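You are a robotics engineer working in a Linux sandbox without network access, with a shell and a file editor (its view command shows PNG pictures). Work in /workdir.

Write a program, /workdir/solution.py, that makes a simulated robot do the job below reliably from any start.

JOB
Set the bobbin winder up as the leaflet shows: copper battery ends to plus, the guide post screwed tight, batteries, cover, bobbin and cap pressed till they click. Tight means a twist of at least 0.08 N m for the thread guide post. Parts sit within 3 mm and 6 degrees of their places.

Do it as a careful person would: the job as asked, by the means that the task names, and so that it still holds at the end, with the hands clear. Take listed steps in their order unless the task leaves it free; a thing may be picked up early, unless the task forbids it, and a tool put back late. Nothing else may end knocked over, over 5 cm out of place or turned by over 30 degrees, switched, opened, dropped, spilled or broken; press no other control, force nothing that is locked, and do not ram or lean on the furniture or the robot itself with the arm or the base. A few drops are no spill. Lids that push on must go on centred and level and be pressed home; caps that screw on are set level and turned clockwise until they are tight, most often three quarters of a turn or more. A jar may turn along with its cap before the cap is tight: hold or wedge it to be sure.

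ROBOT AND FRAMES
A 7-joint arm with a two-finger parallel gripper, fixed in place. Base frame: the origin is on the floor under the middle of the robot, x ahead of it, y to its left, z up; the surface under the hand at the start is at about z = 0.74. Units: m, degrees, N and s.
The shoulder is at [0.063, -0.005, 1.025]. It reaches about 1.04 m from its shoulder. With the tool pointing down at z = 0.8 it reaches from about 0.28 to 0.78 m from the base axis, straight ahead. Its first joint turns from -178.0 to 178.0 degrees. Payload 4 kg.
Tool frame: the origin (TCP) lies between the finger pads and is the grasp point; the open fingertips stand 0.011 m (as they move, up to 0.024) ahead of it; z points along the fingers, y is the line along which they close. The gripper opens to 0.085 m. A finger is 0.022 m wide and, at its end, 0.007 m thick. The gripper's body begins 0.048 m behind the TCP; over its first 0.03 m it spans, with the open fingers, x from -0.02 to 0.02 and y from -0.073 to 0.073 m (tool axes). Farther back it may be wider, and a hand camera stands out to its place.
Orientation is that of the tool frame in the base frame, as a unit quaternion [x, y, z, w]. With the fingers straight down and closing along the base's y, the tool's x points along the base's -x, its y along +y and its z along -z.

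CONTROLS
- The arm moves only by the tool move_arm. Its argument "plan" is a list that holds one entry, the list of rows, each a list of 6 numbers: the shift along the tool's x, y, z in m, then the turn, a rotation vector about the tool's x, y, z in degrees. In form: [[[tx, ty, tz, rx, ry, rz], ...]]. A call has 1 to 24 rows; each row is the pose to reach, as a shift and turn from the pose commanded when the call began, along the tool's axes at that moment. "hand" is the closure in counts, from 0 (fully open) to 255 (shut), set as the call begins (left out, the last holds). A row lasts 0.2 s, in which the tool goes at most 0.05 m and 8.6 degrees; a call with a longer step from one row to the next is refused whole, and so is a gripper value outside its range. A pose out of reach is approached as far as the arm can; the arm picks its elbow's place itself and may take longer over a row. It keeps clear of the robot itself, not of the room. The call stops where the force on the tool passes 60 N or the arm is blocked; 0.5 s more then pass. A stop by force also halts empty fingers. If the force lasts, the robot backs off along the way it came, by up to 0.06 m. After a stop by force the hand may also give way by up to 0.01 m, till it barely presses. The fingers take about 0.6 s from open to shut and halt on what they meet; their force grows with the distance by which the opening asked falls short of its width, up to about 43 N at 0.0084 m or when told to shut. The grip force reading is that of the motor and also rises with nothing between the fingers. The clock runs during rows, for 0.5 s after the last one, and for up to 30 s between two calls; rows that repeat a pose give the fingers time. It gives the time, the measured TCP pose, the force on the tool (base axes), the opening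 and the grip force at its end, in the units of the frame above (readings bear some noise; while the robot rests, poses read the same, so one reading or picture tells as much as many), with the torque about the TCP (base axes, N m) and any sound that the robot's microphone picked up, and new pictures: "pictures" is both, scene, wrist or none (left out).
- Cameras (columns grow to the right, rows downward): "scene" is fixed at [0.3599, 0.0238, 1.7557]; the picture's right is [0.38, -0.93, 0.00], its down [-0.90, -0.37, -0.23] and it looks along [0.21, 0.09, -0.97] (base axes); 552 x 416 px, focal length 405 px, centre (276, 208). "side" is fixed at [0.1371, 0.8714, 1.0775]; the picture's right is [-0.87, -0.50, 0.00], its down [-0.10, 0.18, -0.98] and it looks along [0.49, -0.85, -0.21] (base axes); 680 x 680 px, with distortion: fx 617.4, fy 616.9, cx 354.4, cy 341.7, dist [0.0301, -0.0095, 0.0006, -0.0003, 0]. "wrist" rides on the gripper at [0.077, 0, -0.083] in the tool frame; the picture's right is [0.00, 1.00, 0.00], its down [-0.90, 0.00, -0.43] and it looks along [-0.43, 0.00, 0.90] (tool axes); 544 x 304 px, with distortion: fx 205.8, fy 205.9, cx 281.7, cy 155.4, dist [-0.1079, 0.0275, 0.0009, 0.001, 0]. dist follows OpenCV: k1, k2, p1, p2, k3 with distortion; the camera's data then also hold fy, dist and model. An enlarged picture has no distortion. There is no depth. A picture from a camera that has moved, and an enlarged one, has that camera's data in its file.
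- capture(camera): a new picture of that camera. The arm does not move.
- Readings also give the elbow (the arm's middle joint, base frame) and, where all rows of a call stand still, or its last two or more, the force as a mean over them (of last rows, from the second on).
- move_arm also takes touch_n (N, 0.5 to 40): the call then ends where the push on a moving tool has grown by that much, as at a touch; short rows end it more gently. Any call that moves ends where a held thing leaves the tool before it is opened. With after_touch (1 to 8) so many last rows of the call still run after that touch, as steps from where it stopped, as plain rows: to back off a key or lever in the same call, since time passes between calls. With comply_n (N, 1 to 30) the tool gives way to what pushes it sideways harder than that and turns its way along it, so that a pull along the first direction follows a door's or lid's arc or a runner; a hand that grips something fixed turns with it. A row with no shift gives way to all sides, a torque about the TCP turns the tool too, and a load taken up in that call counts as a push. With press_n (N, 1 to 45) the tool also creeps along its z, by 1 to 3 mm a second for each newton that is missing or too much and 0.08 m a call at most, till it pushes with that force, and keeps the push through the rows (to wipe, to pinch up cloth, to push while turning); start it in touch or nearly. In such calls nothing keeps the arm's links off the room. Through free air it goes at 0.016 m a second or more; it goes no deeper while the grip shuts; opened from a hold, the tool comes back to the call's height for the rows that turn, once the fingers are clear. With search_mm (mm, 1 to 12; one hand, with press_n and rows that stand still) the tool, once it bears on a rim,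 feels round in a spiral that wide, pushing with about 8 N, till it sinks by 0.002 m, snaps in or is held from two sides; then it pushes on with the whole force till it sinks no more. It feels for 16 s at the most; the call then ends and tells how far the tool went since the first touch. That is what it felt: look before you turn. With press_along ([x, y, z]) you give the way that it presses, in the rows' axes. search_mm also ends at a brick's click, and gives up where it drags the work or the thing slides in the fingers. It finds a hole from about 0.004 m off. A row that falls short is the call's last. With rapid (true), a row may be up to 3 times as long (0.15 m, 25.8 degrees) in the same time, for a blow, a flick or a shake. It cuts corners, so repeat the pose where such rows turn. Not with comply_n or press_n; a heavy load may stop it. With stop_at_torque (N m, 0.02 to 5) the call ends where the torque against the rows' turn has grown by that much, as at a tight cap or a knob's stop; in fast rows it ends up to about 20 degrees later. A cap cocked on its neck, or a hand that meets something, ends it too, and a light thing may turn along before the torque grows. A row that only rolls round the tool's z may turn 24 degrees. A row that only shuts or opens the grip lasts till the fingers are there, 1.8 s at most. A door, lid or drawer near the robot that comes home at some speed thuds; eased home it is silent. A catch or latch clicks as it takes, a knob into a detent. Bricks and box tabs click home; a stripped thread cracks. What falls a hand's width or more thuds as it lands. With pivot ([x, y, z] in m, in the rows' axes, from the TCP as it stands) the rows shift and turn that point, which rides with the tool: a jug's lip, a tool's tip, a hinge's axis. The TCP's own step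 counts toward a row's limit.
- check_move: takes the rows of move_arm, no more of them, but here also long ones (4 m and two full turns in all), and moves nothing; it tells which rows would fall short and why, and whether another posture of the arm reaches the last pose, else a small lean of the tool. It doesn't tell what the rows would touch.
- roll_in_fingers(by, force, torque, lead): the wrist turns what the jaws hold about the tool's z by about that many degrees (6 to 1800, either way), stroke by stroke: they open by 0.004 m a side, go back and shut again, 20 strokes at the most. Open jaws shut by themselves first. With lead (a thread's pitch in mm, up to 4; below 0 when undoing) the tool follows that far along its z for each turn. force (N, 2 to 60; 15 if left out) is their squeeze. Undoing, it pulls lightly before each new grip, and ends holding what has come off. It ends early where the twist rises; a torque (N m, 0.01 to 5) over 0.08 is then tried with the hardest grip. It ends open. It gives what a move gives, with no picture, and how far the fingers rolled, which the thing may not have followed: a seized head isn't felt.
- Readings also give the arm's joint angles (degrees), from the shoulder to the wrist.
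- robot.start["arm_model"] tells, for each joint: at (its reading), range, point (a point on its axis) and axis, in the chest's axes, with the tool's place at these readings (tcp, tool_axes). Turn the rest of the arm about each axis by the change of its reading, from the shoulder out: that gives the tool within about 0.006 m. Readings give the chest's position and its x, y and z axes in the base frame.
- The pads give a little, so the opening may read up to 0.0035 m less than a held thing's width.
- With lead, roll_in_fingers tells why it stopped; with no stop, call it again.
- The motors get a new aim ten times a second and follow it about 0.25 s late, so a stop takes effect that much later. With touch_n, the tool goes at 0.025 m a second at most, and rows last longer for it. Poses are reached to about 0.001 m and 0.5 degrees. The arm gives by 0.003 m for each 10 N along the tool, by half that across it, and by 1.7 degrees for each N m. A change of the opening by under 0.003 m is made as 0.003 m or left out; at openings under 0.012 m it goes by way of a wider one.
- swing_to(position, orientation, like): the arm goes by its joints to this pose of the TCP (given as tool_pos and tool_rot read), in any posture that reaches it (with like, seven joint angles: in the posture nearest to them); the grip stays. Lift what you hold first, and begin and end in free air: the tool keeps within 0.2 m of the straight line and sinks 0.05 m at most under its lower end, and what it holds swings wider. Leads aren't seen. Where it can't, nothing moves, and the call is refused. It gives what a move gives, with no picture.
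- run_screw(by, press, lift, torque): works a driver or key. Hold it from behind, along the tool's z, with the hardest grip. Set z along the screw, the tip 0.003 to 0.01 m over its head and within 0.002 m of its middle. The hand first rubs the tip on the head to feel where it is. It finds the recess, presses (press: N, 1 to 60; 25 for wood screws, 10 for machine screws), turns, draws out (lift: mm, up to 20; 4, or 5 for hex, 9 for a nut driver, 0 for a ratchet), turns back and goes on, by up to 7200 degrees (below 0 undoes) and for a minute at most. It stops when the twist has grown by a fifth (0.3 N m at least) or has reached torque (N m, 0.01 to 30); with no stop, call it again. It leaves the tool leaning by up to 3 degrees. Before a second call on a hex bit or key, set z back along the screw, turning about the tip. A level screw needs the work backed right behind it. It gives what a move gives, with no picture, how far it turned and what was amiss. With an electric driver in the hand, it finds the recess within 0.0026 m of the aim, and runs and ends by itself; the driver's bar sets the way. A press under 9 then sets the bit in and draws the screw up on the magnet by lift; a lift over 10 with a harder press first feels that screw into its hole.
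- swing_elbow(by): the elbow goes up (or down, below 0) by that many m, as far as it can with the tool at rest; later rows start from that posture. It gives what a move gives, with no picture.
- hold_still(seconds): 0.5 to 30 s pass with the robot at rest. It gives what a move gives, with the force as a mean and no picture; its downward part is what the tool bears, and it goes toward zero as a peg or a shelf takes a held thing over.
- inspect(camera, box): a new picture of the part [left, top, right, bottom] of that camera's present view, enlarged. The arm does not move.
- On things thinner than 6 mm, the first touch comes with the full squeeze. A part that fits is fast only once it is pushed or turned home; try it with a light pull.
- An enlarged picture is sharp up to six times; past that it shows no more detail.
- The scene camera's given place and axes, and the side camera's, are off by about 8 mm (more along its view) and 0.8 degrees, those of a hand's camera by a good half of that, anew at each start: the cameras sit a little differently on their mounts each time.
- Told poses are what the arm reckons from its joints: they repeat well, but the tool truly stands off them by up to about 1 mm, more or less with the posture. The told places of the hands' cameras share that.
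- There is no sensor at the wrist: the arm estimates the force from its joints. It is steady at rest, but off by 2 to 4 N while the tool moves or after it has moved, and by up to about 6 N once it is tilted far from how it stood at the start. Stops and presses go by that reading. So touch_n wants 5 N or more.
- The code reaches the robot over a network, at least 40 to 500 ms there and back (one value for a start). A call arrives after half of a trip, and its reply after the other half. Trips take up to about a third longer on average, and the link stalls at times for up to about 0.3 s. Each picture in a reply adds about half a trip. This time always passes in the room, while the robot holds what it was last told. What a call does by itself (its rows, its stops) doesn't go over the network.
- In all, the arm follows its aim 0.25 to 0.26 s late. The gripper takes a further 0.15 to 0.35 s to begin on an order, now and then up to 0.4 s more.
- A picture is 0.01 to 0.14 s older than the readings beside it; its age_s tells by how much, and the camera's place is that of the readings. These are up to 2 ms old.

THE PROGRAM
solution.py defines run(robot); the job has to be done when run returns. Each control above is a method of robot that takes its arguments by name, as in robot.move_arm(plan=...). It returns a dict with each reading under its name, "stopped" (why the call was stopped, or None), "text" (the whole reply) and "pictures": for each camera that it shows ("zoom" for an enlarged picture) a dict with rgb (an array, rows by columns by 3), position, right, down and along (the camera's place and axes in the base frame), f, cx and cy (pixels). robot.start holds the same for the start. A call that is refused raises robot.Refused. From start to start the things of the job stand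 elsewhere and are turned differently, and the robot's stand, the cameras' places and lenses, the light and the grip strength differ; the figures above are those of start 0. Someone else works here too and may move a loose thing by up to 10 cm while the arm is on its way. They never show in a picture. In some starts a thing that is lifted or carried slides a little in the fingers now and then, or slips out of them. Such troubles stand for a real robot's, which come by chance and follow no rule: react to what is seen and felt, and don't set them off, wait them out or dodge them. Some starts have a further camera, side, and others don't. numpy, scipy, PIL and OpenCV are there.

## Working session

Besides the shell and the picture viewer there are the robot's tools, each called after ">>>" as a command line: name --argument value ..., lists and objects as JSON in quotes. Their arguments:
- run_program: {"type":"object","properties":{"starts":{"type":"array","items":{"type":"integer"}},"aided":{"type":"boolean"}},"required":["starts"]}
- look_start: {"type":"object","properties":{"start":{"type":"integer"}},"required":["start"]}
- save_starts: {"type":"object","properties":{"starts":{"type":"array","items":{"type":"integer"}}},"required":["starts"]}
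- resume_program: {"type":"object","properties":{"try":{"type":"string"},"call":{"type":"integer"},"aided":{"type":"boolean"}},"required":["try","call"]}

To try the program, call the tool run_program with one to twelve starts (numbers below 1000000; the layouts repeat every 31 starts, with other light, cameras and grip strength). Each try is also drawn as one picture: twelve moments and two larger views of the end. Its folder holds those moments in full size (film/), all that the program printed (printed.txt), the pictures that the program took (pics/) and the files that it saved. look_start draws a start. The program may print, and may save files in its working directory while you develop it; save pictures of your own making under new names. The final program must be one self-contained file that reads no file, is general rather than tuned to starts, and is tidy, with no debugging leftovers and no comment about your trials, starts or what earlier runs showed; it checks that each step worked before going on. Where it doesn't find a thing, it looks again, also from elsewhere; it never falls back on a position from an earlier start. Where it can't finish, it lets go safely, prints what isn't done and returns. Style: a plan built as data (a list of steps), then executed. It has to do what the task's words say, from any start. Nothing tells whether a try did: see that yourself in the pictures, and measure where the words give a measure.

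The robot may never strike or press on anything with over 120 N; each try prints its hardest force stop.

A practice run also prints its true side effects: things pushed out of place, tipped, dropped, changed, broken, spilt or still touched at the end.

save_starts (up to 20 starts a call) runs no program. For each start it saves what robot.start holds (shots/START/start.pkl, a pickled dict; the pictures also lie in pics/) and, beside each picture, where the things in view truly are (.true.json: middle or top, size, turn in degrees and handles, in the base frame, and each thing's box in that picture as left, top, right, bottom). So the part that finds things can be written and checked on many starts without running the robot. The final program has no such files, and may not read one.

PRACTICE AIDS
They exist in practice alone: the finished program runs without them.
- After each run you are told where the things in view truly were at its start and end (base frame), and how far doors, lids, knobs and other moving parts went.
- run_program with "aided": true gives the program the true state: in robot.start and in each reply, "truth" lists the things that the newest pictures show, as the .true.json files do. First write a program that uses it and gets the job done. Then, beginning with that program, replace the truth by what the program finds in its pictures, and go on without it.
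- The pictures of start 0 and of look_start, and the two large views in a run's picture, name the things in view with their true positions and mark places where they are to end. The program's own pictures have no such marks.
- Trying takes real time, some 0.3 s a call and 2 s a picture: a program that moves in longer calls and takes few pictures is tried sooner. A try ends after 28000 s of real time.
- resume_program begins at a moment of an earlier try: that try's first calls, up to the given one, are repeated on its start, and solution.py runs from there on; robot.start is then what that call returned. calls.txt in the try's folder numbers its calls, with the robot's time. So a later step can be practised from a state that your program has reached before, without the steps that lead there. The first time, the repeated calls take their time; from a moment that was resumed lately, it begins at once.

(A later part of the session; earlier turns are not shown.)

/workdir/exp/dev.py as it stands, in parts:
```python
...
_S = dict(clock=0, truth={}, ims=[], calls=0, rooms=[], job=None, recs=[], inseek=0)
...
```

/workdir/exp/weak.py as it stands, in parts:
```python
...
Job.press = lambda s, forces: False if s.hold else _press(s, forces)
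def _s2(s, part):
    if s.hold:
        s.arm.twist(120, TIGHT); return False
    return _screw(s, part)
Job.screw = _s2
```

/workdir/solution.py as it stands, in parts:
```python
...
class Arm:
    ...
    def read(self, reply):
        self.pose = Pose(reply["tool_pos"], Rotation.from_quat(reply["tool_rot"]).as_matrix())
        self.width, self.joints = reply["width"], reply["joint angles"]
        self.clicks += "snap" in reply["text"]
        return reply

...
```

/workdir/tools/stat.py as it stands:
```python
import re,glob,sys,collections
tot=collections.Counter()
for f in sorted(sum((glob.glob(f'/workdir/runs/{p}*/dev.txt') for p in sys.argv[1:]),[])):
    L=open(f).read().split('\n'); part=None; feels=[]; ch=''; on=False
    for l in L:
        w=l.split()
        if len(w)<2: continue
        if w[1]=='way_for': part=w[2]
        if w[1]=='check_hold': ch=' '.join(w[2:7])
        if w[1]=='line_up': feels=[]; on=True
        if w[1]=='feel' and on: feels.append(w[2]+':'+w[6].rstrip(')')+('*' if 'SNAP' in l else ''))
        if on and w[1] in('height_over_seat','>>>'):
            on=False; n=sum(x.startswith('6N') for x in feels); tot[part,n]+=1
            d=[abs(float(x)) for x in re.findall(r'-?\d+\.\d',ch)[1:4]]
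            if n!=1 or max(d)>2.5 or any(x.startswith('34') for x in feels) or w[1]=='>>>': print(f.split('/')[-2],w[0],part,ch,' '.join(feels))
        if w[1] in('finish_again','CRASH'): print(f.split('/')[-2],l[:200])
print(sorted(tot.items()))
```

```bash
cd /workdir && cat src/70_job.py; cat exp/dev.py
```

```text
# ---------------------------------------------------------------- handling the parts

@dataclass(frozen=True)
class Step:
    """One step of the leaflet; lengths are in mm.

    seat: the part's middle on the winder. clear: how far over its seat it is free of the winder.
    enters: how near to its seat it sinks once it has entered rightly. home: how near it has to be seen in the end.
    finish: click, screw or rest.
    """
    words: str
    part: str
    seat: tuple
    clear: float
    enters: float
    home: float
    finish: str

    @property
    def slants(self):
        """The slants of the fingers to the part's axis that suit the seat, in groups from the best on."""
        if self.finish == "screw":
            return [0], [0, 4], [0, 4, 8]
        return [range(60, 121, 5) if self.part == "battery" else range(0, 21, 5)]


PLAN = [
    Step("press the first battery in, copper end to plus", "battery", (BAY[0], SLOTS[0], 11.5), 13, 8, 2.5, "click"),
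    Step("press the second battery in, copper end to plus", "battery", (BAY[0], SLOTS[1], 11.5), 13, 8, 2.5, "click"),
    Step("press the cover on", "cover", (*BAY, 12), 19, 9, 3.5, "click"),
    Step("screw the guide post tight", "post", (*STUD, 19), 10, 6.3, 2, "screw"),
    Step("press the bobbin on its spindle", "bobbin", (*SPINDLE, 13.3), 13, 6, 3.5, "click"),
    Step("put the spool on its pin", "spool", (*PIN, 21), 55, 8, 4.5, "rest"),
    Step("press the cap on", "cap", (*PIN, 50), 13, 7, 3.5, "click"),
]
TIGHT = 0.12  # N m: half as much again as the job asks
HOVER = 0.05  # m over a grasp


class Job(Pilot):
    """Carries out steps: takes a part, turns it the right way up if need be, mounts it and checks it."""

    def easiest(self, options, openings, part, limit=np.inf):
        """Of (price, tool pose, anything) options, the least awkward one, as (cost, tool pose, anything)."""
        best = (limit, None, None)
        for floor, price, tool, extra in sorted(((o[0] + strain(o[1]), *o) for o in options), key=lambda o: o[0]):
            if floor >= best[0]:
                break
            cost = price + self.awkwardness(tool, openings, (part,))
            if cost < best[0] and strain(tool.moved(0.08 * Z), allowance=1) < np.inf:
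                best = (cost, tool, extra)
        return best

    def placing(self, hold, targets):
        """The easiest way to bring a held part to one of the targets: (cost, tool pose, the part's pose)."""
        poses = [target @ spin for target in targets for spin in hold.part.kind.spins()]
        return self.easiest([(0, pose @ hold.pose.inv, pose) for pose in poses], hold.openings, hold.part)

    def grasping(self, part, targets, slants):
        """The easiest grasp with which a part can also be brought to one of the targets: (tool pose, hold)."""
        kind, best = part.kind, (np.inf, None)
        level = part.pose @ Pose(R=turn(Z, heading(part.pose.R.T @ Z) * kind.is_round))
        grasps = [(grip, grasp) for grip in kind.grips for grasp in grip.tools(slants)]
        for (spare, surcharge), (grip, grasp) in itertools.product(((11, 0), (5, 1)), grasps):
            price, width, options = surcharge + 0.5 * kind.grips.index(grip), grip.width * MM, []
            for pose in (level @ spin for spin in kind.spins()):
                tool = pose @ grasp
                cant = tool.R[2, 1]
                up, overlap = Z - cant * tool.R[:, 1], -grip.bite * tool.axis[2] + 7 * abs(tool.R[2, 0])
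                options += [(price + 0.12 * lift + cant ** 2, tool.moved(lift * MM * up), pose)
                            for lift in np.arange(0, overlap - 1.5, 2) if tool.axis[2] < 0]
            cost, tool, pose = self.easiest(options, (width, width + spare * MM), part, best[0])
            if tool:
                hold = Hold(part, tool.inv @ pose, width, width + spare * MM)
                best = min(best, (cost + self.placing(hold, targets)[0], (tool, hold)), key=lambda pair: pair[0])
        return best[1]

    def spots(self, part, tilt, headings, height):
        """Poses on free places of the mat. At a heading of nil, the part's top tilts toward the robot."""
        return [part.shape.resting(spot + height * MM * Z, turn(Z, heading(-outward(spot)) + swing) @ turn(Y, tilt))
                for spot in self.room.free_spots(part) for swing in headings]

    def pick(self, tool, hold):
        """Take a part, and note how it sits in the fingers."""
        arm, part = self.arm, hold.part
        arm.jaws(hold.gape)
        self.travel(tool.moved(HOVER * Z))
        part.pose = tool @ hold.pose
        if not self.confirm(part, part.pose.p, 2 * part.shape.radius + 0.02):
            raise Trouble(f"the {part.name} is no longer where it was")
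        tool = part.pose @ hold.pose.inv
        arm.move(tool.moved(0.02 * Z))
        if arm.feel(tool, 8, step=0.003):
            raise Balked(f"the fingers met something on the way to the {part.name}", tool)
        arm.jaws(0)
        if abs(arm.width - hold.width) > 0.003:
            arm.jaws(max(hold.gape, arm.width + 0.005))
            raise Trouble(f"the {part.name} was not gripped as planned")
        taken = arm.pose.inv @ part.pose
        across = taken.R[:, np.abs(taken.R[1]).argmax()]
        hold.pose = Pose(taken.p * (1, 0, 1), align(across * np.sign(across[1]), Y) @ taken.R)
        hold.clearness, hold.seen = self.see_held(hold, hold.pose, [(2, 1.2, 0.7, 0.4)], sideways=0.004)
        self.hold = hold
        if part.name == "battery":
            self.room.vacated.append(part.pose.p)
        arm.move(tool.moved(HOVER * Z), step=0.015)

    def see_held(self, hold, guess, searches, sideways):
        """The support for the held part, and its pose in the tool's axes as the camera sees it.

        It may have sunk and swivelled between the pads, and moved level by about `sideways`.
        """
        tool, shape = self.arm.pose, hold.part.shape
        view = self.arm.look(tool(guess.p), 2 * shape.radius + 0.012)
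        view.lenience = 0.25
        level = unit(np.cross(tool.R[:, 1], Z))
        frame = np.c_[level, tool.R[:, 1], np.cross(level, tool.R[:, 1])]
        poses = [fit(shape, tool @ guess, [view], reaches, (sideways, 3e-4, 0.004, 0.3, 8, 0.3), frame)
                 for reaches in searches]
        return likeliest((support(shape, pose, [view]), tool.inv @ pose) for pose in poses)

    def check_hold(self):
        """Follow a part that has slid in the fingers."""
        hold = self.hold
        score, seen = self.see_held(hold, hold.seen, ((1.2, 0.7, 0.4), (6, 4, 2, 1.2, 0.7, 0.4)), sideways=2e-5)
        if score < 0.45 * hold.clearness:
            raise Trouble(f"the {hold.part.name} has shifted in the fingers")
        if np.linalg.norm(seen.p - hold.seen.p) > 0.6 * MM or np.linalg.norm(turn_of(seen.R @ hold.seen.R.T)) > 2:
            hold.pose, hold.seen = seen @ hold.seen.inv @ hold.pose, seen

    def let_go(self):
        """Open the fingers a little and lift them off."""
        arm, hold, self.hold = self.arm, self.hold, None
        arm.jaws(max(hold.width, arm.width) + hold.part.kind.slack * MM)
        hold.part.pose = arm.pose @ hold.pose
        arm.move(arm.pose.moved(HOVER * Z), step=0.012)

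    def set_down(self, targets, checked=True):
        """Set the held part down on one of the targets."""
        _, tool, target = self.placing(self.hold, targets)
        if tool is None:
            raise Trouble(f"there is no room to set the {self.hold.part.name} down")
        self.travel(tool.moved(0.035 * Z))
        if checked:
            self.check_hold()
            tool = target @ self.hold.pose.inv
            self.arm.move(tool.moved(0.01 * Z))
        self.arm.feel(tool.moved(-0.008 * Z), 6, step=0.0012)
        self.let_go()

    def seat_of(self, step):
        """A step's seat in the winder's axes; a battery's copper end goes to the plus mark."""
        R = turn(Y, 90 * self.room.plus[step.seat[1]]) if step.part == "battery" else None
        return Pose(np.array(step.seat) * MM, R)

    def way_for(self, step, part):
        """A grasp that suits the seat, or else one to set the part down in a better way: (grasp, where to)."""
        seats = [self.room.winder.pose @ self.seat_of(step)]
        ways = [(seats, slants) for slants in step.slants]
        ways += [(self.spots(part, *stopover), range(0, 141, 5)) for stopover in part.kind.stopovers]
        for targets, slants in ways:
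            grasp = self.grasping(part, targets, slants)
            if grasp:
                return grasp, None if targets is seats else targets
        raise Trouble(f"the {part.name} cannot be reached")

    def fetch(self, step, part):
        """Get the part into the fingers in a way that suits its seat, by way of the mat if need be."""
        for _ in range(4):
            self.locate(part)
            grasp, stopover = self.way_for(step, part)
            self.pick(*grasp)
            if not stopover:
                return
            self.set_down(stopover)
        raise Trouble(f"the {part.name} could not be turned the right way")

    def line_up(self, step):
        """Bring the held part over its seat and measure both there. Gives the part's pose once it is home."""
        winder = self.room.winder
        for _ in range(3):
            _, tool, target = self.placing(self.hold, [winder.pose @ self.seat_of(step)])
            if tool is None:
                raise Trouble(f"the {step.part} cannot be brought to its seat as it is held")
            seat = winder.pose.inv @ target
            self.travel(tool.moved((step.clear + 25) * MM * Z))
            self.check_hold()
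            if self.confirm(winder, (target.p + winder.pose.p) / 2, 0.13):
                return winder.pose @ seat
            self.locate(winder)
        raise Trouble("the winder was not found under the hand")

    def enter(self, step, home):
        """Lower the part till it rests. If it stops too high and has not slid, it is on a rim: try round about."""
        arm, hold = self.arm, self.hold

        def height():
            return (arm.pose(hold.pose.p) - home.p)[2] / MM

        ring = [turn(Z, a) @ X * r * MM for r in (1.3, 2.6) for a in (0, 180, 60, 240, 120, 300)]
        arm.move((home @ hold.pose.inv).moved((step.clear + 12) * MM * Z))
        for shift in [np.zeros(3), *ring]:
            aim = (home @ hold.pose.inv).moved(shift)
            arm.move(aim.moved((step.clear + 4) * MM * Z))
            if not arm.feel(aim.moved(-0.008 * Z), 6, step=0.0015):
                raise Trouble(f"the {step.part} met no seat")
            if height() > step.enters:
                self.check_hold()
            if height() < step.enters:
                return
            arm.move(arm.pose.moved((step.clear + 6 - min(height(), step.clear)) * MM * Z))
        raise Trouble(f"the {step.part} would not enter its seat")

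    def press(self, forces):
        """Press straight down, harder each time, till something clicks. Tells whether it has."""
        clicks = self.arm.clicks
        for force in forces:
            self.arm.feel(self.arm.pose.moved(-(12 + 0.35 * force) * MM * Z), force, step=MM)
            if self.arm.clicks > clicks:
                return True
        return False

    def screw(self, part):
        """Turn the post clockwise in strokes as long as there is room for, till it is tight."""
        arm, begin = self.arm, self.arm.pose
        longest = 140 if angle(begin.axis, -Z) < 2.5 else 30
        stroke = 30
        while stroke < longest and self.awkwardness(begin @ Pose(R=turn(Z, stroke + 10)), [0.033], (part,)) < np.inf:
            stroke += 10
        for _ in range(1700 // stroke):
            if arm.twist(stroke, TIGHT):
                return True
            arm.move(Pose((*begin.p[:2], arm.pose.p[2]), begin.R))
        return False

    def height_over_seat(self, part):
        """How far a mounted part stands over its seat, seen from two sides; None if it is not there."""
        winder = self.room.winder
        views = self.close_views(winder.pose(part.seat.p), 0.11)
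        winder.pose = fit(self.room.looks(winder), winder.pose, views, (5, 3, 1.5, 0.8, 0.5), (0.01, 0.01, 0.002, 1, 1, 5))
        shape = Shape(*part.shape.pieces, backdrop="white" if part.name == "spool" else "ground")
        pose = fit(shape, winder.pose @ part.seat, views, (4, 2.5, 1.5, 0.8, 0.5), (0.001, 0.001, 0.005, 1, 1, 1))
        return (winder.pose.inv(pose.p) - part.seat.p)[2] if support(shape, pose, views) > 0.3 else None

    def finish_again(self, step, part, height):
        """Go back to a part that is in its seat but not home: turn it further, or press on it with shut fingers."""
        screwed = step.finish == "screw"
        pose = (self.room.winder.pose @ part.seat).moved(max(0, height) * Z)
        top = pose.p + ((part.shape.points @ pose.R[2]).max() + fingertip(0)) * Z
        grip = part.kind.grips[0]
        tools = [pose @ spin @ grasp for spin in part.kind.spins() for grasp in grip.tools(step.slants[-1])]
        opening = (grip.width + 11) * MM if screwed else 0
        tool = self.easiest([(angle(t.axis, -Z) / 5, t if screwed else Pose(top, t.R), None) for t in tools], [opening], part)[1]
        if tool is None:
            raise Trouble(f"the {part.name} cannot be reached on its seat")
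        self.arm.jaws(opening)
        self.travel(tool.moved(0.035 * Z))
        self.arm.move(tool.moved(0.015 * Z))
        self.arm.feel(tool, 6)
        done = self.screw(part) if screwed else self.press((25, 33, 40))
        self.arm.move(self.arm.pose.moved(HOVER * Z), step=0.012)
        return done

    def mount(self, step, part):
        """One attempt at a step, up to the check that it has worked."""
        if not part.seat:
            self.fetch(step, part)
            clicks = self.arm.clicks
            self.enter(step, self.line_up(step))
            part.seat = self.seat_of(step)
            if step.finish == "screw":
                part.fast = self.screw(part)
            else:
                part.fast = step.finish == "rest" or self.arm.clicks > clicks or self.press((14, 24, 34))
            self.let_go()
        for tries_left in (2, 1, 0):
            height = self.height_over_seat(part)
            if height is None:
                part.seat, part.pose, part.fast = None, None, False
                raise Trouble(f"the {part.name} is not on its seat")
            if part.fast and height < step.home * MM:
                return
            if tries_left:
                part.fast = self.finish_again(step, part, height) or part.fast
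        raise Trouble(f"the {part.name} would not go home")

    def recover(self):
        """Get the hand up and empty; what it still holds goes onto the mat, or back to where it was taken."""
        hold = self.hold
        if hold and self.arm.width < hold.width - 0.004:
            hold.part.pose = self.hold = None
        elif hold and hold.part.seat:
            self.let_go()
        self.rise(0.13)
        if self.hold:
            targets = [pose for stopover in hold.part.kind.stopovers[:2] for pose in self.spots(hold.part, *stopover)]
            self.set_down(targets + [hold.part.pose], checked=False)

    def persist(self, words, action, *arguments, tries=8):
        """Do something, starting afresh after each trouble. Tells whether it was done."""
        for _ in range(tries):
            try:
                self.recover()
                action(*arguments)
                return True
            except (Trouble, self.arm.robot.Refused) as trouble:
                print(f"{words}: {trouble}")
                if isinstance(trouble, Balked):
                    self.shunned.append(trouble.goal)
        return False


def run(robot):
    job = Job(robot, [step.part for step in PLAN])
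    done = 0
    if job.persist("look the table over", job.survey, tries=3):
        for step, part in zip(PLAN, job.room.parts):
            if not job.persist(step.words, job.mount, step, part):
                break
            done += 1
    job.persist("take the hand away", job.rise, 0.3, tries=4)
    print("Not done: " + "; ".join(step.words for step in PLAN[done:]) if PLAN[done:] else "All steps are done.")


# ======== dev wrapper
import time as _time, traceback as _tb, pickle as _pk
np.set_printoptions(precision=1, suppress=True, linewidth=200, floatmode='fixed')
_S = dict(clock=0, truth={}, ims=[], calls=0, rooms=[], job=None, recs=[], inseek=0)
_NAMES = {'battery': 'battery', 'cover': 'battery cover', 'post': 'thread guide post', 'bobbin': 'empty bobbin', 'spool': 'winding spool', 'cap': 'spool cap', 'winder': 'bobbin winder'}
_print = print
def _p(*a):
    with open('dev.txt', 'a') as f: _print(f"{_S['clock']:.0f}#{_S['calls']}", *a, file=f)
def print(*a): _p('>>>', *a); _print(*a)
def _v(v, k=1000, d=1): return '(' + ' '.join(f"{x * k:.{d}f}" for x in v) + ')'
def _P(pose): return 'None' if pose is None else f"{_v(pose.p, d=0)} t{angle(pose.axis, Z):.0f} az{heading(pose.axis if angle(pose.axis, Z) > 20 else pose.R[:, 0]):.0f}"
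def _T(tool): s = stance(tool); return f"{_v(s[:3], d=0)} t{angle(tool.axis, -Z):.0f} r{s[5]:.0f}"
def _true(name, p):
    c = [t for t in _S['truth'].get(_NAMES.get(name), [])]
    if not c or p is None: return ''
    t = min(c, key=lambda t: np.linalg.norm(t['centre'] - p))
    return f"err{_v(p - t['centre'])} tt{t.get('tilt')}"
class _Robot:
    def __init__(s, r): s.r = r; s.start = r.start; s.Refused = r.Refused
    def __getattr__(s, n):
        def f(**k):
            r = getattr(s.r, n)(**k); _S['calls'] += 1
            _S['clock'] = r.get('clock', _S['clock'])
            g = {}
            for t in r.get('truth', []): g.setdefault(t['name'], []).append(t)
            job = _S['job']; held = job and job.hold and _NAMES[job.hold.part.name]
            for name, ts in g.items():
                old = _S['truth'].get(name)
                if old and name != 'battery' and name not in (held, _S.get('washeld')) and np.linalg.norm(np.subtract(old[0]['centre'], ts[0]['centre'])) > 0.004:
                    _p('MOVED', name, _v(old[0]['centre'], d=0), _v(ts[0]['centre'], d=0))
            if held: _S['washeld'] = held
            elif _S.get('washeld') in g: _S['washeld'] = None
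            _S['truth'].update(g)
            if 'joint angles' in r: _S['q'] = r['joint angles']
            ex = [l for l in r['text'].split('\n') if l.startswith(('heard', 'stopped')) or 'out of reach' in l]
            ex = [l[:90] for l in ex if 'as much as was asked' not in l and l != 'heard: snap' and n != 'swing_elbow' and 'the twist at' not in l]
            if ex: _p('!!', n, ex, 'w', r.get('width'), 'q', _v(_S.get('q'), 1, 0))
            return r
        return f
def _draw(view, shape, pose, tag):
    im = np.clip(view.rgb[..., ::-1] * 1.1, 0, 255).astype(np.uint8).copy()
    o = shape.outline(pose, view, 7)
    if len(o):
        d, c = view.edges(o, 3)
        for p, dd, cc in zip(o.pixel, d, c): cv2.circle(im, tuple((p * 16).astype(int)), 20, (0, 255, 0) if cc > 0.5 and abs(dd) < 2 else (0, 0, 255), -1, cv2.LINE_AA, 4)
    im = cv2.resize(im[:, 72:472], (300, 228), interpolation=cv2.INTER_AREA)
    cv2.putText(im, f"#{_S['calls']} {tag}", (2, 12), 0, 0.42, (0, 0, 0), 3); cv2.putText(im, f"#{_S['calls']} {tag}", (2, 12), 0, 0.42, (0, 255, 255), 1)
    _S['ims'].append((_S['calls'], im))
_support = support
def support(shape, pose, views):
    s = _support(shape, pose, views); _S['last'] = (s, shape, pose, views); return s
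def _wrap(cls, name, say, pre=lambda s, a: None):
    f = getattr(cls, name)
    def g(self, *a, **k):
        t = _time.process_time(); before = pre(self, a)
        try: r = f(self, *a, **k)
        except Trouble:
            if name == 'seek': _S['inseek'] = 0; _p('seek FAILED', a[0].name, ' '.join(_S['recs']))
            raise
        m = say(self, a, r, before)
        if m: _p(name, m, f"[{_time.process_time() - t:.0f}s]" if _time.process_time() - t > 4 else '')
        return r
    setattr(cls, name, g)
def _rec(s, a, r, b):
    if r[1] is not None and (r[0] > 0.4 or not _S['inseek']): _draw(a[1][-1], s.looks(a[0]), r[1], f"{a[0].name} {len(a[1])}v {r[0]:.2f}")
    if _S['inseek']: _S['recs'].append(f"{r[0] * 100:.0f}"); return
    return f"{a[0].name} {r[0]:.2f} {_P(r[1])} {_true(a[0].name, r[1] and r[1].p)}"
_wrap(Room, 'recognise', _rec)
_wrap(Pilot, 'seek', lambda s, a, r, b: (_S.update(inseek=0), f"{a[0].name} {' '.join(_S['recs'])} {_P(a[0].pose)} {_true(a[0].name, a[0].pose.p)}")[1], lambda s, a: _S.update(inseek=1, recs=[]))
def _last(tag):
    sc, shape, pose, views = _S['last']; _draw(views[-1], shape, pose, f"{tag} {sc:.2f}"); return f"{sc:.2f}"
_wrap(Pilot, 'calibrate', lambda s, a, r, b: f"{_last('calib')} mount {_v(s.arm.mount.p)} {_v(turn_of(s.arm.mount.R), 1)} table {s.room.table * 1000:.1f} W {_P(s.room.winder.pose)} {_true('winder', s.room.winder.pose.p)} plus {list(s.room.plus.values())} white {s.room.white @ PAINTS['teal']:.2f}")
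_wrap(Pilot, 'confirm', lambda s, a, r, b: f"{a[0].name} {r} {_last('confirm')} {_v(_S['last'][2].p - b.p)} {turn_of(_S['last'][2].R @ b.R.T)[2]:.1f}", lambda s, a: a[0].pose)
def _dump(s, a):
    r = s.room; f = lambda p: None if p is None else (p.p, p.R)
    _S['rooms'].append(dict(call=_S['calls'], step=PLAN.index(a[0]), table=r.table, tool=f(s.arm.pose), vacated=list(r.vacated), things=[(f(t.pose), f(t.seat)) for t in (r.mat, r.leaflet, r.shirt, r.winder, *r.parts)]))
_wrap(Job, 'way_for', lambda s, a, r, b: f"{a[1].name} {'via mat' if r[1] else 'direct'} {_T(r[0][0])} slant{angle(r[0][1].pose.axis, -Z):.0f} w{r[0][1].width * 1000:.0f}/{r[0][1].gape * 1000:.0f}", _dump)
_wrap(Job, 'pick', lambda s, a, r, b: f"{_last('held')} d{_v(a[1].seen.p - a[1].pose.p)} {turn_of(a[1].seen.R @ a[1].pose.R.T)[1]:.1f} w{s.arm.width * 1000:.1f}")
def _held(s, a, r, b): _S['last'] = (r[0], _S['last'][1], s.arm.pose @ r[1], _S['last'][3]); _S['held'] = (r[0], _S['last'], r[1], a[1])
_wrap(Job, 'see_held', _held)
def _check(s, a, r, b):
    sc, _S['last'], seen, was = _S['held']; return f"{_last('held')} d{_v(seen.p - was.p)} {turn_of(seen.R @ was.R.T)[1]:.1f} w{s.arm.width * 1000:.1f}"
_wrap(Job, 'check_hold', _check, lambda s, a: _S.update(held=None))
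_wrap(Job, 'line_up', lambda s, a, r, b: (_S.update(home=r @ s.hold.pose.inv), f"{_T(_S['home'])} q{_v(_S.get('q'), 1, 0)}")[1])
_wrap(Job, 'set_down', lambda s, a, r, b: f"{_T(s.arm.pose)}")
def _feel(s, a, r, b):
    h = _S.get('home')
    near = h is not None and np.linalg.norm((s.pose.p - h.p)[:2]) < 0.006
    if a[1] == 8 and not r: return
    return f"{a[1]}N {'touch' if r else 'none'} " + (f"home{_v(s.pose.p - h.p)}" if near else f"goal{_v(s.pose.p - a[0].p)}") + ' SNAP' * (s.clicks > b)
_wrap(Arm, 'feel', _feel, lambda s, a: s.clicks)
_wrap(Arm, 'twist', lambda s, a, r, b: _S['tw'].append(f"{a[0]}:{(s.pose.p[2] - _S['home'].p[2]) * 1000:.1f}"))
_wrap(Job, 'screw', lambda s, a, r, b: f"{r} n{len(_S['tw'])} {' '.join(_S['tw'][:2])} .. {' '.join(_S['tw'][-2:])}", lambda s, a: _S.update(tw=[]))
_wrap(Job, 'height_over_seat', lambda s, a, r, b: f"{a[0].name} {_last('seat')} {r is not None} off{_v(s.room.winder.pose.inv(_S['last'][2].p) - a[0].seat.p)} {_true(a[0].name, _S['last'][2].p)}")
_wrap(Job, 'finish_again', lambda s, a, r, b: f"{r}")
_wrap(Pilot, 'survey', lambda s, a, r, b: f"shirt {_P(s.room.shirt.pose)}", lambda s, a: _S.update(job=s))
_init = View.__init__
def _vinit(s, picture, *a, **k): _init(s, picture, *a, **k); s.picture = picture
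View.__init__ = _vinit
def _f(p): return None if p is None else (p.p, p.R)
def _pack(v): return dict({k: x for k, x in v.picture.items() if k != 'rgb'}, png=cv2.imencode('.png', np.asarray(v.picture['rgb']))[1], mount=_f(v.mount), blocks=[(_f(p), a, b) for p, a, b in v.blocks])
def _state(r): return dict(table=r.table, things=[(_f(t.pose), _f(t.seat)) for t in (r.mat, r.leaflet, r.shirt, r.winder, *r.parts)])
_S['vis'] = []
def _keep(s, a, r, b):
    if len(a[1]) < 2 or r[1] is None: return
    _S['vis'].append(dict(call=_S['calls'], name=a[0].name, views=[_pack(v) for v in a[1]], spots=a[2], pitch=a[3], room=_state(s), truth=_S['truth'].get(_NAMES.get(a[0].name)), got=(r[0], _f(r[1]))))
    each = [fit(s.looks(a[0]), r[1], [v], (2, 1, 0.5), (0.02, 0.02, 1e-5, 0.01, 0.01, 10)).p for v in a[1]]
    return f"split {_v(each[0] - each[1])}" if np.linalg.norm(each[0] - each[1]) > 0.0007 else None
_wrap(Room, 'recognise', _keep)
_wrap(Arm, 'swing', lambda s, a, r, b: f"{_T(a[0])} from q{_v(b, 1, 0)} to q{_v(s.joints, 1, 0)}", lambda s, a: s.joints)
_wrap(Arm, 'raise_elbow', lambda s, a, r, b: f"{r} {_S['clock'] - b[1]:.1f}s q{_v(b[0], 1, 0)} to q{_v(s.joints, 1, 0)}" if not r or abs(s.joints[2]) > 30 or (b[0] is not s.joints and _S.setdefault('el', []).append(1) is None and len(_S['el']) < 3) else None, lambda s, a: (s.joints, _S['clock']))
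_wrap(Pilot, 'touch_deck', lambda s, a, r, b: f"{r * 1000:.1f} seen {s.room.winder.pose.p[2] * 1000:.1f}")
_run = run
def run(robot):
    try: _run(_Robot(robot))
    except Exception: _tb.print_exc(); _p('CRASH', _tb.format_exc()[-400:])
    finally:
        _pk.dump(_S['rooms'], open('rooms.pkl', 'wb'))
        _pk.dump([(c, cv2.imencode('.jpg', im)[1]) for c, im in _S['ims']], open('ims.pkl', 'wb'))
        _pk.dump(_S['vis'], open('vis.pkl', 'wb'))
        _p('cpu', round(_time.process_time()))
```

```bash
cd /workdir && cat runs/027_start89/dev.txt | cut -c1-220 | tail -50; python3 - <<'E'
import re
s=open('exp/weak.py').read()
s=s.replace("def _s2(s, part):\n    if s.hold:\n","def _s2(s, part):\n    if s.hold:\n        _S['tw'] = []\n")
open('exp/weak.py','w').write(s)
E
cat exp/weak.py; cat src/*.py exp/dev.py exp/weak.py > solution.py; python3 -m pyflakes solution.py
```

```text
447#108 feel 6N touch goal(0.3 -0.4 8.0) 
451#110 set_down (519 290 824) t30 r0 
456#114 recognise cover 0.66 (512 285 762) t0 az32 err(-0.3 1.1 0.9) tt0 
456#114 recognise split (0.0 -0.8 0.0) 
456#114 way_for cover direct (512 285 777) t0 r-0 slant0 w55/66 
461#117 confirm cover True 0.70 (0.3 0.0 0.1) 0.2 
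470#122 pick 0.87 d(1.2 -0.4 -1.0) 0.2 w55.2 
472#124 check_hold 0.90 d(0.0 -0.0 0.1) -0.2 w55.2 
472#125 confirm winder True 0.83 (0.1 -0.1 -0.0) 0.0 
472#125 line_up (603 122 807) t0 r57 q(20 44 14 79 -12 58 66) 
480#128 feel 6N touch home(-0.1 -0.2 2.1) 
489#134 height_over_seat cover 0.72 True off(-0.4 1.0 2.7) err(0.2 0.6 1.5) tt0 
498#138 feel 6N none home(-0.3 0.8 23.9) 
503#139 feel 25N touch home(-0.7 0.6 20.1) SNAP 
505#140 finish_again True 
510#144 height_over_seat cover 0.72 True off(-0.2 0.6 1.4) err(0.2 0.2 2.2) tt0 
515#148 recognise post 0.85 (660 23 761) t90 az58 err(-0.4 0.1 0.7) tt90 
515#148 way_for post via mat (668 37 778) t25 r54 slant65 w22/33 
525#150 MOVED thread guide post (660 23 760) (619 -51 760)
525#151 confirm post False 0.00 (0.0 0.0 0.0) 0.0 
525#151 >>> screw the guide post tight: the post is no longer where it was
532#156 recognise post 0.05 (640 46 766) t115 az140 err(20.6 97.2 6.3) tt90 
532#156 recognise split (-1.1 0.0 -0.0) 
539#160 seek post 93 (619 -51 761) t90 az64 err(-0.0 0.4 0.6) tt90 
548#164 recognise post 0.77 (619 -50 761) t90 az64 err(0.1 0.9 1.3) tt90 
548#164 way_for post via mat (628 -32 776) t40 r68 slant50 w22/33 
558#167 confirm post True 0.73 (0.4 0.6 -0.0) -0.2 
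566#172 pick 0.74 d(-0.2 -0.2 1.2) 0.0 w21.2 
573#175 check_hold 0.64 d(4.4 0.1 -3.7) 6.2 w21.2 
578#177 feel 6N touch goal(0.3 -0.5 15.2) 
581#179 set_down (538 347 839) t44 r76 
589#184 recognise post 0.75 (533 359 765) t0 az166 err(0.3 0.2 0.4) tt0 
589#184 way_for post direct (533 359 791) t0 r7 slant0 w22/33 
595#187 confirm post True 0.84 (-0.1 0.1 -0.0) -0.2 
603#192 pick 0.78 d(-0.0 -0.0 -0.4) -0.3 w22.0 
605#194 check_hold 0.80 d(0.0 -0.5 -0.2) -0.5 w22.0 
605#195 confirm winder True 0.67 (-0.3 0.1 -0.0) 0.1 
605#195 line_up (615 239 825) t1 r2 q(35 50 24 67 -19 66 14) 
612#198 feel 6N touch home(0.4 -0.2 2.8) 
621#199 CRASH solution.py", line 1567, in _s2
    s.arm.twist(120, TIGHT); return False
    ~~~~~~~~~~~^^^^^^^^^^^^
  File "solution.py", line 1481, in g
    m = say(self, a, r, before)
  File "solution.py", line 1513, in <lambda>
    _wrap(Arm, 'twist', lambda s, a, r, b: _S['tw'].append(f"{a[0]}:{(s.pose.p[2] - _S['home'].p[2]) * 1000:.1f}"))
                                           ~~^^^^^^
KeyError: 'tw'

621#199 cpu 38

# ======== practice: the in-hand press and the first screwing are left short, to exercise finish_again
_press, _screw = Job.press, Job.screw
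Job.press = lambda s, forces: False if s.hold else _press(s, forces)
def _s2(s, part):
    if s.hold:
        _S['tw'] = []
        s.arm.twist(120, TIGHT); return False
    return _screw(s, part)
Job.screw = _s2
python3.13: No module named pyflakes
```

```bash
cd /workdir && cat src/*.py exp/dev.py exp/weak.py > solution.py; python3 -c "import solution"; python3 tools/sh.py 027_start89:170-180; cat tools/sh.py
```

```text
2
# usage: sh.py run:from-to [run:from-to ...] -> v/a.jpg
import sys,pickle,cv2,glob,numpy as np
ims=[]
for a in sys.argv[1:]:
    r,rg=a.split(':'); lo,hi=(rg.split('-')*2)[:2]
    d=sorted(glob.glob(f'/workdir/runs/*{r}' if '_' in r else f'/workdir/runs/*_start{r}'))[-1]
    ims+=[cv2.imdecode(b,1) for c,b in pickle.load(open(d+'/ims.pkl','rb')) if int(lo)<=c<=int(hi)]
n=min(5,len(ims)); ims+=[ims[0]*0]*(-len(ims)%n)
cv2.imwrite('/workdir/v/a.jpg',np.vstack([np.hstack(ims[i:i+n]) for i in range(0,len(ims),n)])); print(len(ims))
```

>>> run_program --starts '[94,95]' --aided true

```text
start 94: the program ran to its end; ended at 715 s after 347 calls; force stops 0; side effects: none; picture: runs/028_start94/film.png
truly, at the start (base frame, m): bobbin winder middle [0.667, 0.17, 0.791], turned -90.0 degrees; winding spool middle [0.823, 0.307, 0.761], turned -1.0 degrees; battery middle [0.613, -0.02, 0.756], turned -90.0 degrees; battery middle [0.663, -0.02, 0.756], turned -90.0 degrees; battery cover middle [0.538, -0.009, 0.757], turned 110.0 degrees; thread guide post middle [0.53, 0.131, 0.751], turned 94.0 degrees; empty bobbin middle [0.527, 0.322, 0.746], turned -79.0 degrees; spool cap middle [0.571, 0.221, 0.757], turned 104.0 degrees; bobbin winder board middle [0.687, 0.17, 0.746], turned -90.0 degrees
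truly, at the end (base frame, m): bobbin winder middle [0.667, 0.17, 0.791], turned -90.0 degrees; winding spool middle [0.691, 0.223, 0.8], turned -1.0 degrees; battery middle [0.682, 0.122, 0.79], turned -90.0 degrees; battery middle [0.657, 0.122, 0.79], turned -90.0 degrees; battery cover middle [0.669, 0.122, 0.791], turned -90.0 degrees; thread guide post middle [0.641, 0.236, 0.798], turned 142.0 degrees; empty bobbin middle [0.643, 0.182, 0.793], turned -45.0 degrees; spool cap middle [0.691, 0.222, 0.83], turned 90.0 degrees; bobbin winder board middle [0.687, 0.17, 0.746], turned -90.0 degrees; bobbin winder leaflet middle [0.958, 0.288, 0.873], turned -89.0 degrees
All steps are done.

start 95: the program ran to its end; ended at 597 s after 378 calls; force stops 0; side effects: none; picture: runs/028_start95/film.png
truly, at the start (base frame, m): bobbin winder middle [0.582, 0.267, 0.791], turned 121.0 degrees; winding spool middle [0.656, 0.516, 0.77], turned -142.0 degrees; battery middle [0.463, 0.091, 0.756], turned -93.0 degrees; battery middle [0.513, 0.088, 0.756], turned -93.0 degrees; battery cover middle [0.383, 0.09, 0.757], turned -164.0 degrees; thread guide post middle [0.416, 0.462, 0.751], turned -124.0 degrees; empty bobbin middle [0.453, 0.307, 0.755], turned -35.0 degrees; spool cap middle [0.409, 0.591, 0.748], turned -81.0 degrees
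truly, at the end (base frame, m): bobbin winder middle [0.582, 0.267, 0.791], turned 120.0 degrees; winding spool middle [0.588, 0.21, 0.8], turned -170.0 degrees; battery middle [0.545, 0.301, 0.79], turned 121.0 degrees; battery middle [0.567, 0.314, 0.79], turned 120.0 degrees; battery cover middle [0.556, 0.308, 0.791], turned -59.0 degrees; thread guide post middle [0.638, 0.224, 0.798], turned -84.0 degrees; empty bobbin middle [0.609, 0.269, 0.793], turned -85.0 degrees; spool cap middle [0.588, 0.21, 0.83], turned -124.0 degrees; bobbin winder board middle [0.548, 0.276, 0.746], turned -93.0 degrees; bobbin winder leaflet middle [0.822, 0.382, 0.873], turned -98.0 degrees
All steps are done.
```

```bash
cd /workdir; for s in 94 95; do echo "== $s"; grep -E "finish_again|height_over|>>>|!!|screw|CRASH|SNAP" runs/028_start$s/dev.txt | cut -c1-170; done; python3 tools/stat.py 028
```

```text
== 94
172#107 height_over_seat battery 0.75 True off(-0.4 0.3 2.2) err(0.9 0.2 0.8) tt9 
187#112 feel 25N touch home(1.2 -0.3 11.5) SNAP 
189#113 finish_again True 
194#117 height_over_seat battery 0.78 True off(-0.3 0.3 -0.4) err(0.1 -0.0 1.1) tt18 
237#141 height_over_seat battery 0.79 True off(-0.3 0.3 4.0) err(0.6 -0.1 -0.1) tt9 
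252#146 feel 25N none home(2.0 -0.5 10.2) SNAP 
255#147 finish_again True 
260#151 height_over_seat battery 0.76 True off(-0.2 0.1 -0.1) err(0.7 0.1 1.1) tt22 
306#175 height_over_seat cover 0.72 True off(0.3 0.5 1.9) err(0.7 -0.3 1.2) tt0 
322#180 feel 25N touch home(0.2 0.1 20.1) SNAP 
324#181 finish_again True 
330#185 height_over_seat cover 0.81 True off(0.1 -0.0 1.1) err(0.7 -0.4 2.2) tt0 
426#230 height_over_seat post 0.79 True off(-0.1 -0.0 2.0) err(0.8 -0.3 -0.6) tt0 
543#249 screw True n8 130:1.4 130:1.4 .. 130:-1.0 130:-0.9 
545#250 finish_again True 
549#254 height_over_seat post 0.77 True off(0.0 -0.1 -0.6) err(0.6 -0.2 -0.5) tt0 
590#278 height_over_seat bobbin 0.72 True off(0.1 0.3 1.9) err(1.1 -0.1 0.9) tt0 
604#283 feel 25N touch home(-0.5 1.0 10.1) SNAP 
606#284 finish_again True 
610#288 height_over_seat bobbin 0.71 True off(0.1 0.1 0.9) err(1.0 -0.2 1.0) tt0 
651#312 height_over_seat spool 0.72 True off(-0.2 0.2 1.2) err(0.7 0.3 1.9) tt0 
691#336 height_over_seat cap 0.94 True off(-0.1 0.1 1.9) err(0.7 -0.8 0.9) tt0 
705#341 feel 25N touch home(0.9 0.1 10.5) SNAP 
707#342 finish_again True 
711#346 height_over_seat cap 0.95 True off(0.0 0.0 0.6) err(0.9 -0.0 0.4) tt0 
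715#347 >>> All steps are done.
== 95
124#107 height_over_seat battery 0.72 True off(-0.2 -0.5 4.8) err(0.3 0.7 0.6) tt9 
137#112 feel 25N none home(1.9 1.8 11.9) SNAP 
139#113 finish_again True 
144#117 height_over_seat battery 0.68 True off(-0.2 -0.3 0.3) err(0.1 0.7 1.1) tt5 
179#141 height_over_seat battery 0.77 True off(-0.2 -0.6 4.8) err(0.2 0.9 0.8) tt24 
192#146 feel 25N touch home(4.2 3.7 11.9) SNAP 
194#147 finish_again True 
199#151 height_over_seat battery 0.74 True off(-0.2 -0.1 -0.3) err(-0.2 0.7 0.4) tt17 
263#206 height_over_seat cover 0.78 True off(0.3 -0.0 0.8) err(-0.8 0.2 -0.2) tt0 
276#211 feel 25N touch home(1.7 -2.7 16.0) SNAP 
278#212 finish_again True 
282#216 height_over_seat cover 0.66 True off(0.3 -0.0 0.7) err(-0.7 0.3 1.5) tt0 
358#261 height_over_seat post 0.76 True off(-0.3 -0.1 2.8) err(-0.5 0.1 -1.1) tt0 
466#280 screw True n8 130:-0.3 130:-0.3 .. 130:-1.4 130:-1.4 
468#281 finish_again True 
471#285 height_over_seat post 0.77 True off(-0.1 -0.0 0.8) err(-0.1 0.3 0.0) tt0 
501#309 height_over_seat bobbin 0.48 True off(-0.1 -1.3 1.8) err(-0.3 0.9 0.9) tt0 
512#314 feel 25N touch home(-1.3 -0.4 11.3) SNAP 
513#315 finish_again True 
516#319 height_over_seat bobbin 0.45 True off(-0.1 -1.0 0.8) err(-0.3 0.8 0.8) tt0 
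547#343 height_over_seat spool 0.76 True off(-0.3 0.0 1.0) err(-0.1 0.5 1.4) tt0 
579#367 height_over_seat cap 0.92 True off(-0.0 -0.1 1.0) err(0.3 0.9 -0.1) tt0 
590#372 feel 25N touch home(-0.5 0.8 9.2) SNAP 
592#373 finish_again True 
595#377 height_over_seat cap 0.90 True off(0.1 -0.2 0.5) err(-0.1 0.9 0.4) tt0 
597#378 >>> All steps are done.
028_start94 189#113 finish_again True 
028_start94 255#147 finish_again True 
028_start94 324#181 finish_again True 
028_start94 545#250 finish_again True 
028_start94 606#284 finish_again True 
028_start94 707#342 finish_again True 
028_start95 139#113 finish_again True 
028_start95 194#147 finish_again True 
028_start95 263#206 cover 0.62 d(1.3 0.2 3.5) -8.9 6N:0.8
028_start95 278#212 finish_again True 
028_start95 468#281 finish_again True 
028_start95 513#315 finish_again True 
028_start95 592#373 finish_again True 
[(('battery', 1), 4), (('bobbin', 1), 2), (('cap', 1), 2), (('cover', 1), 2), (('post', 1), 2), (('spool', 1), 2)]
```

View /workdir/v/a.jpg

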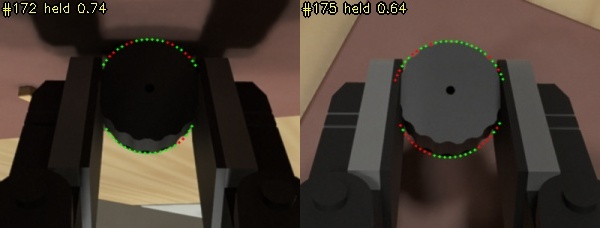

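```bash
cd /workdir && sed -n '/199#151/,/282#216/p' runs/028_start95/dev.txt | cut -c1-170; python3 tools/sh.py 028_start95:185-216 028_start95:295-320
```

```text
199#151 height_over_seat battery 0.74 True off(-0.2 -0.1 -0.3) err(-0.2 0.7 0.4) tt17 
203#155 recognise cover 0.39 (381 88 752) t0 az13 err(-1.8 -2.2 -5.0) tt7 
203#155 recognise split (1.0 -2.7 0.0) 
227#182 seek cover 56 23 17 36 59 0 53 37 0 0 0 0 0 0 0 0 0 0 70 (380 94 752) t180 az-116 err(-3.3 4.4 -4.9) tt7 [11s]
233#186 recognise cover 0.45 (382 90 759) t14 az14 err(-0.6 0.1 2.3) tt7 
233#186 recognise split (-0.2 -1.1 -0.0) 
233#186 way_for cover direct (384 90 775) t6 r-2 slant20 w55/66 
237#189 confirm cover True 0.63 (-0.9 0.3 0.0) 0.6 
244#194 pick 0.60 d(-0.3 -0.1 0.9) -2.6 w55.6 
248#196 check_hold 0.62 d(1.3 0.2 3.5) -8.9 w55.6 
248#197 confirm winder True 0.77 (-0.0 -0.4 0.0) 0.0 
248#197 line_up (554 310 811) t11 r89 q(40 50 -6 69 26 68 65) 
255#200 feel 6N touch home(0.2 -0.4 0.8) 
263#206 height_over_seat cover 0.78 True off(0.3 -0.0 0.8) err(-0.8 0.2 -0.2) tt0 
271#210 feel 6N none home(1.9 -2.3 18.1) 
276#211 feel 25N touch home(1.7 -2.7 16.0) SNAP 
278#212 finish_again True 
282#216 height_over_seat cover 0.66 True off(0.3 -0.0 0.7) err(-0.7 0.3 1.5) tt0 
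15
```

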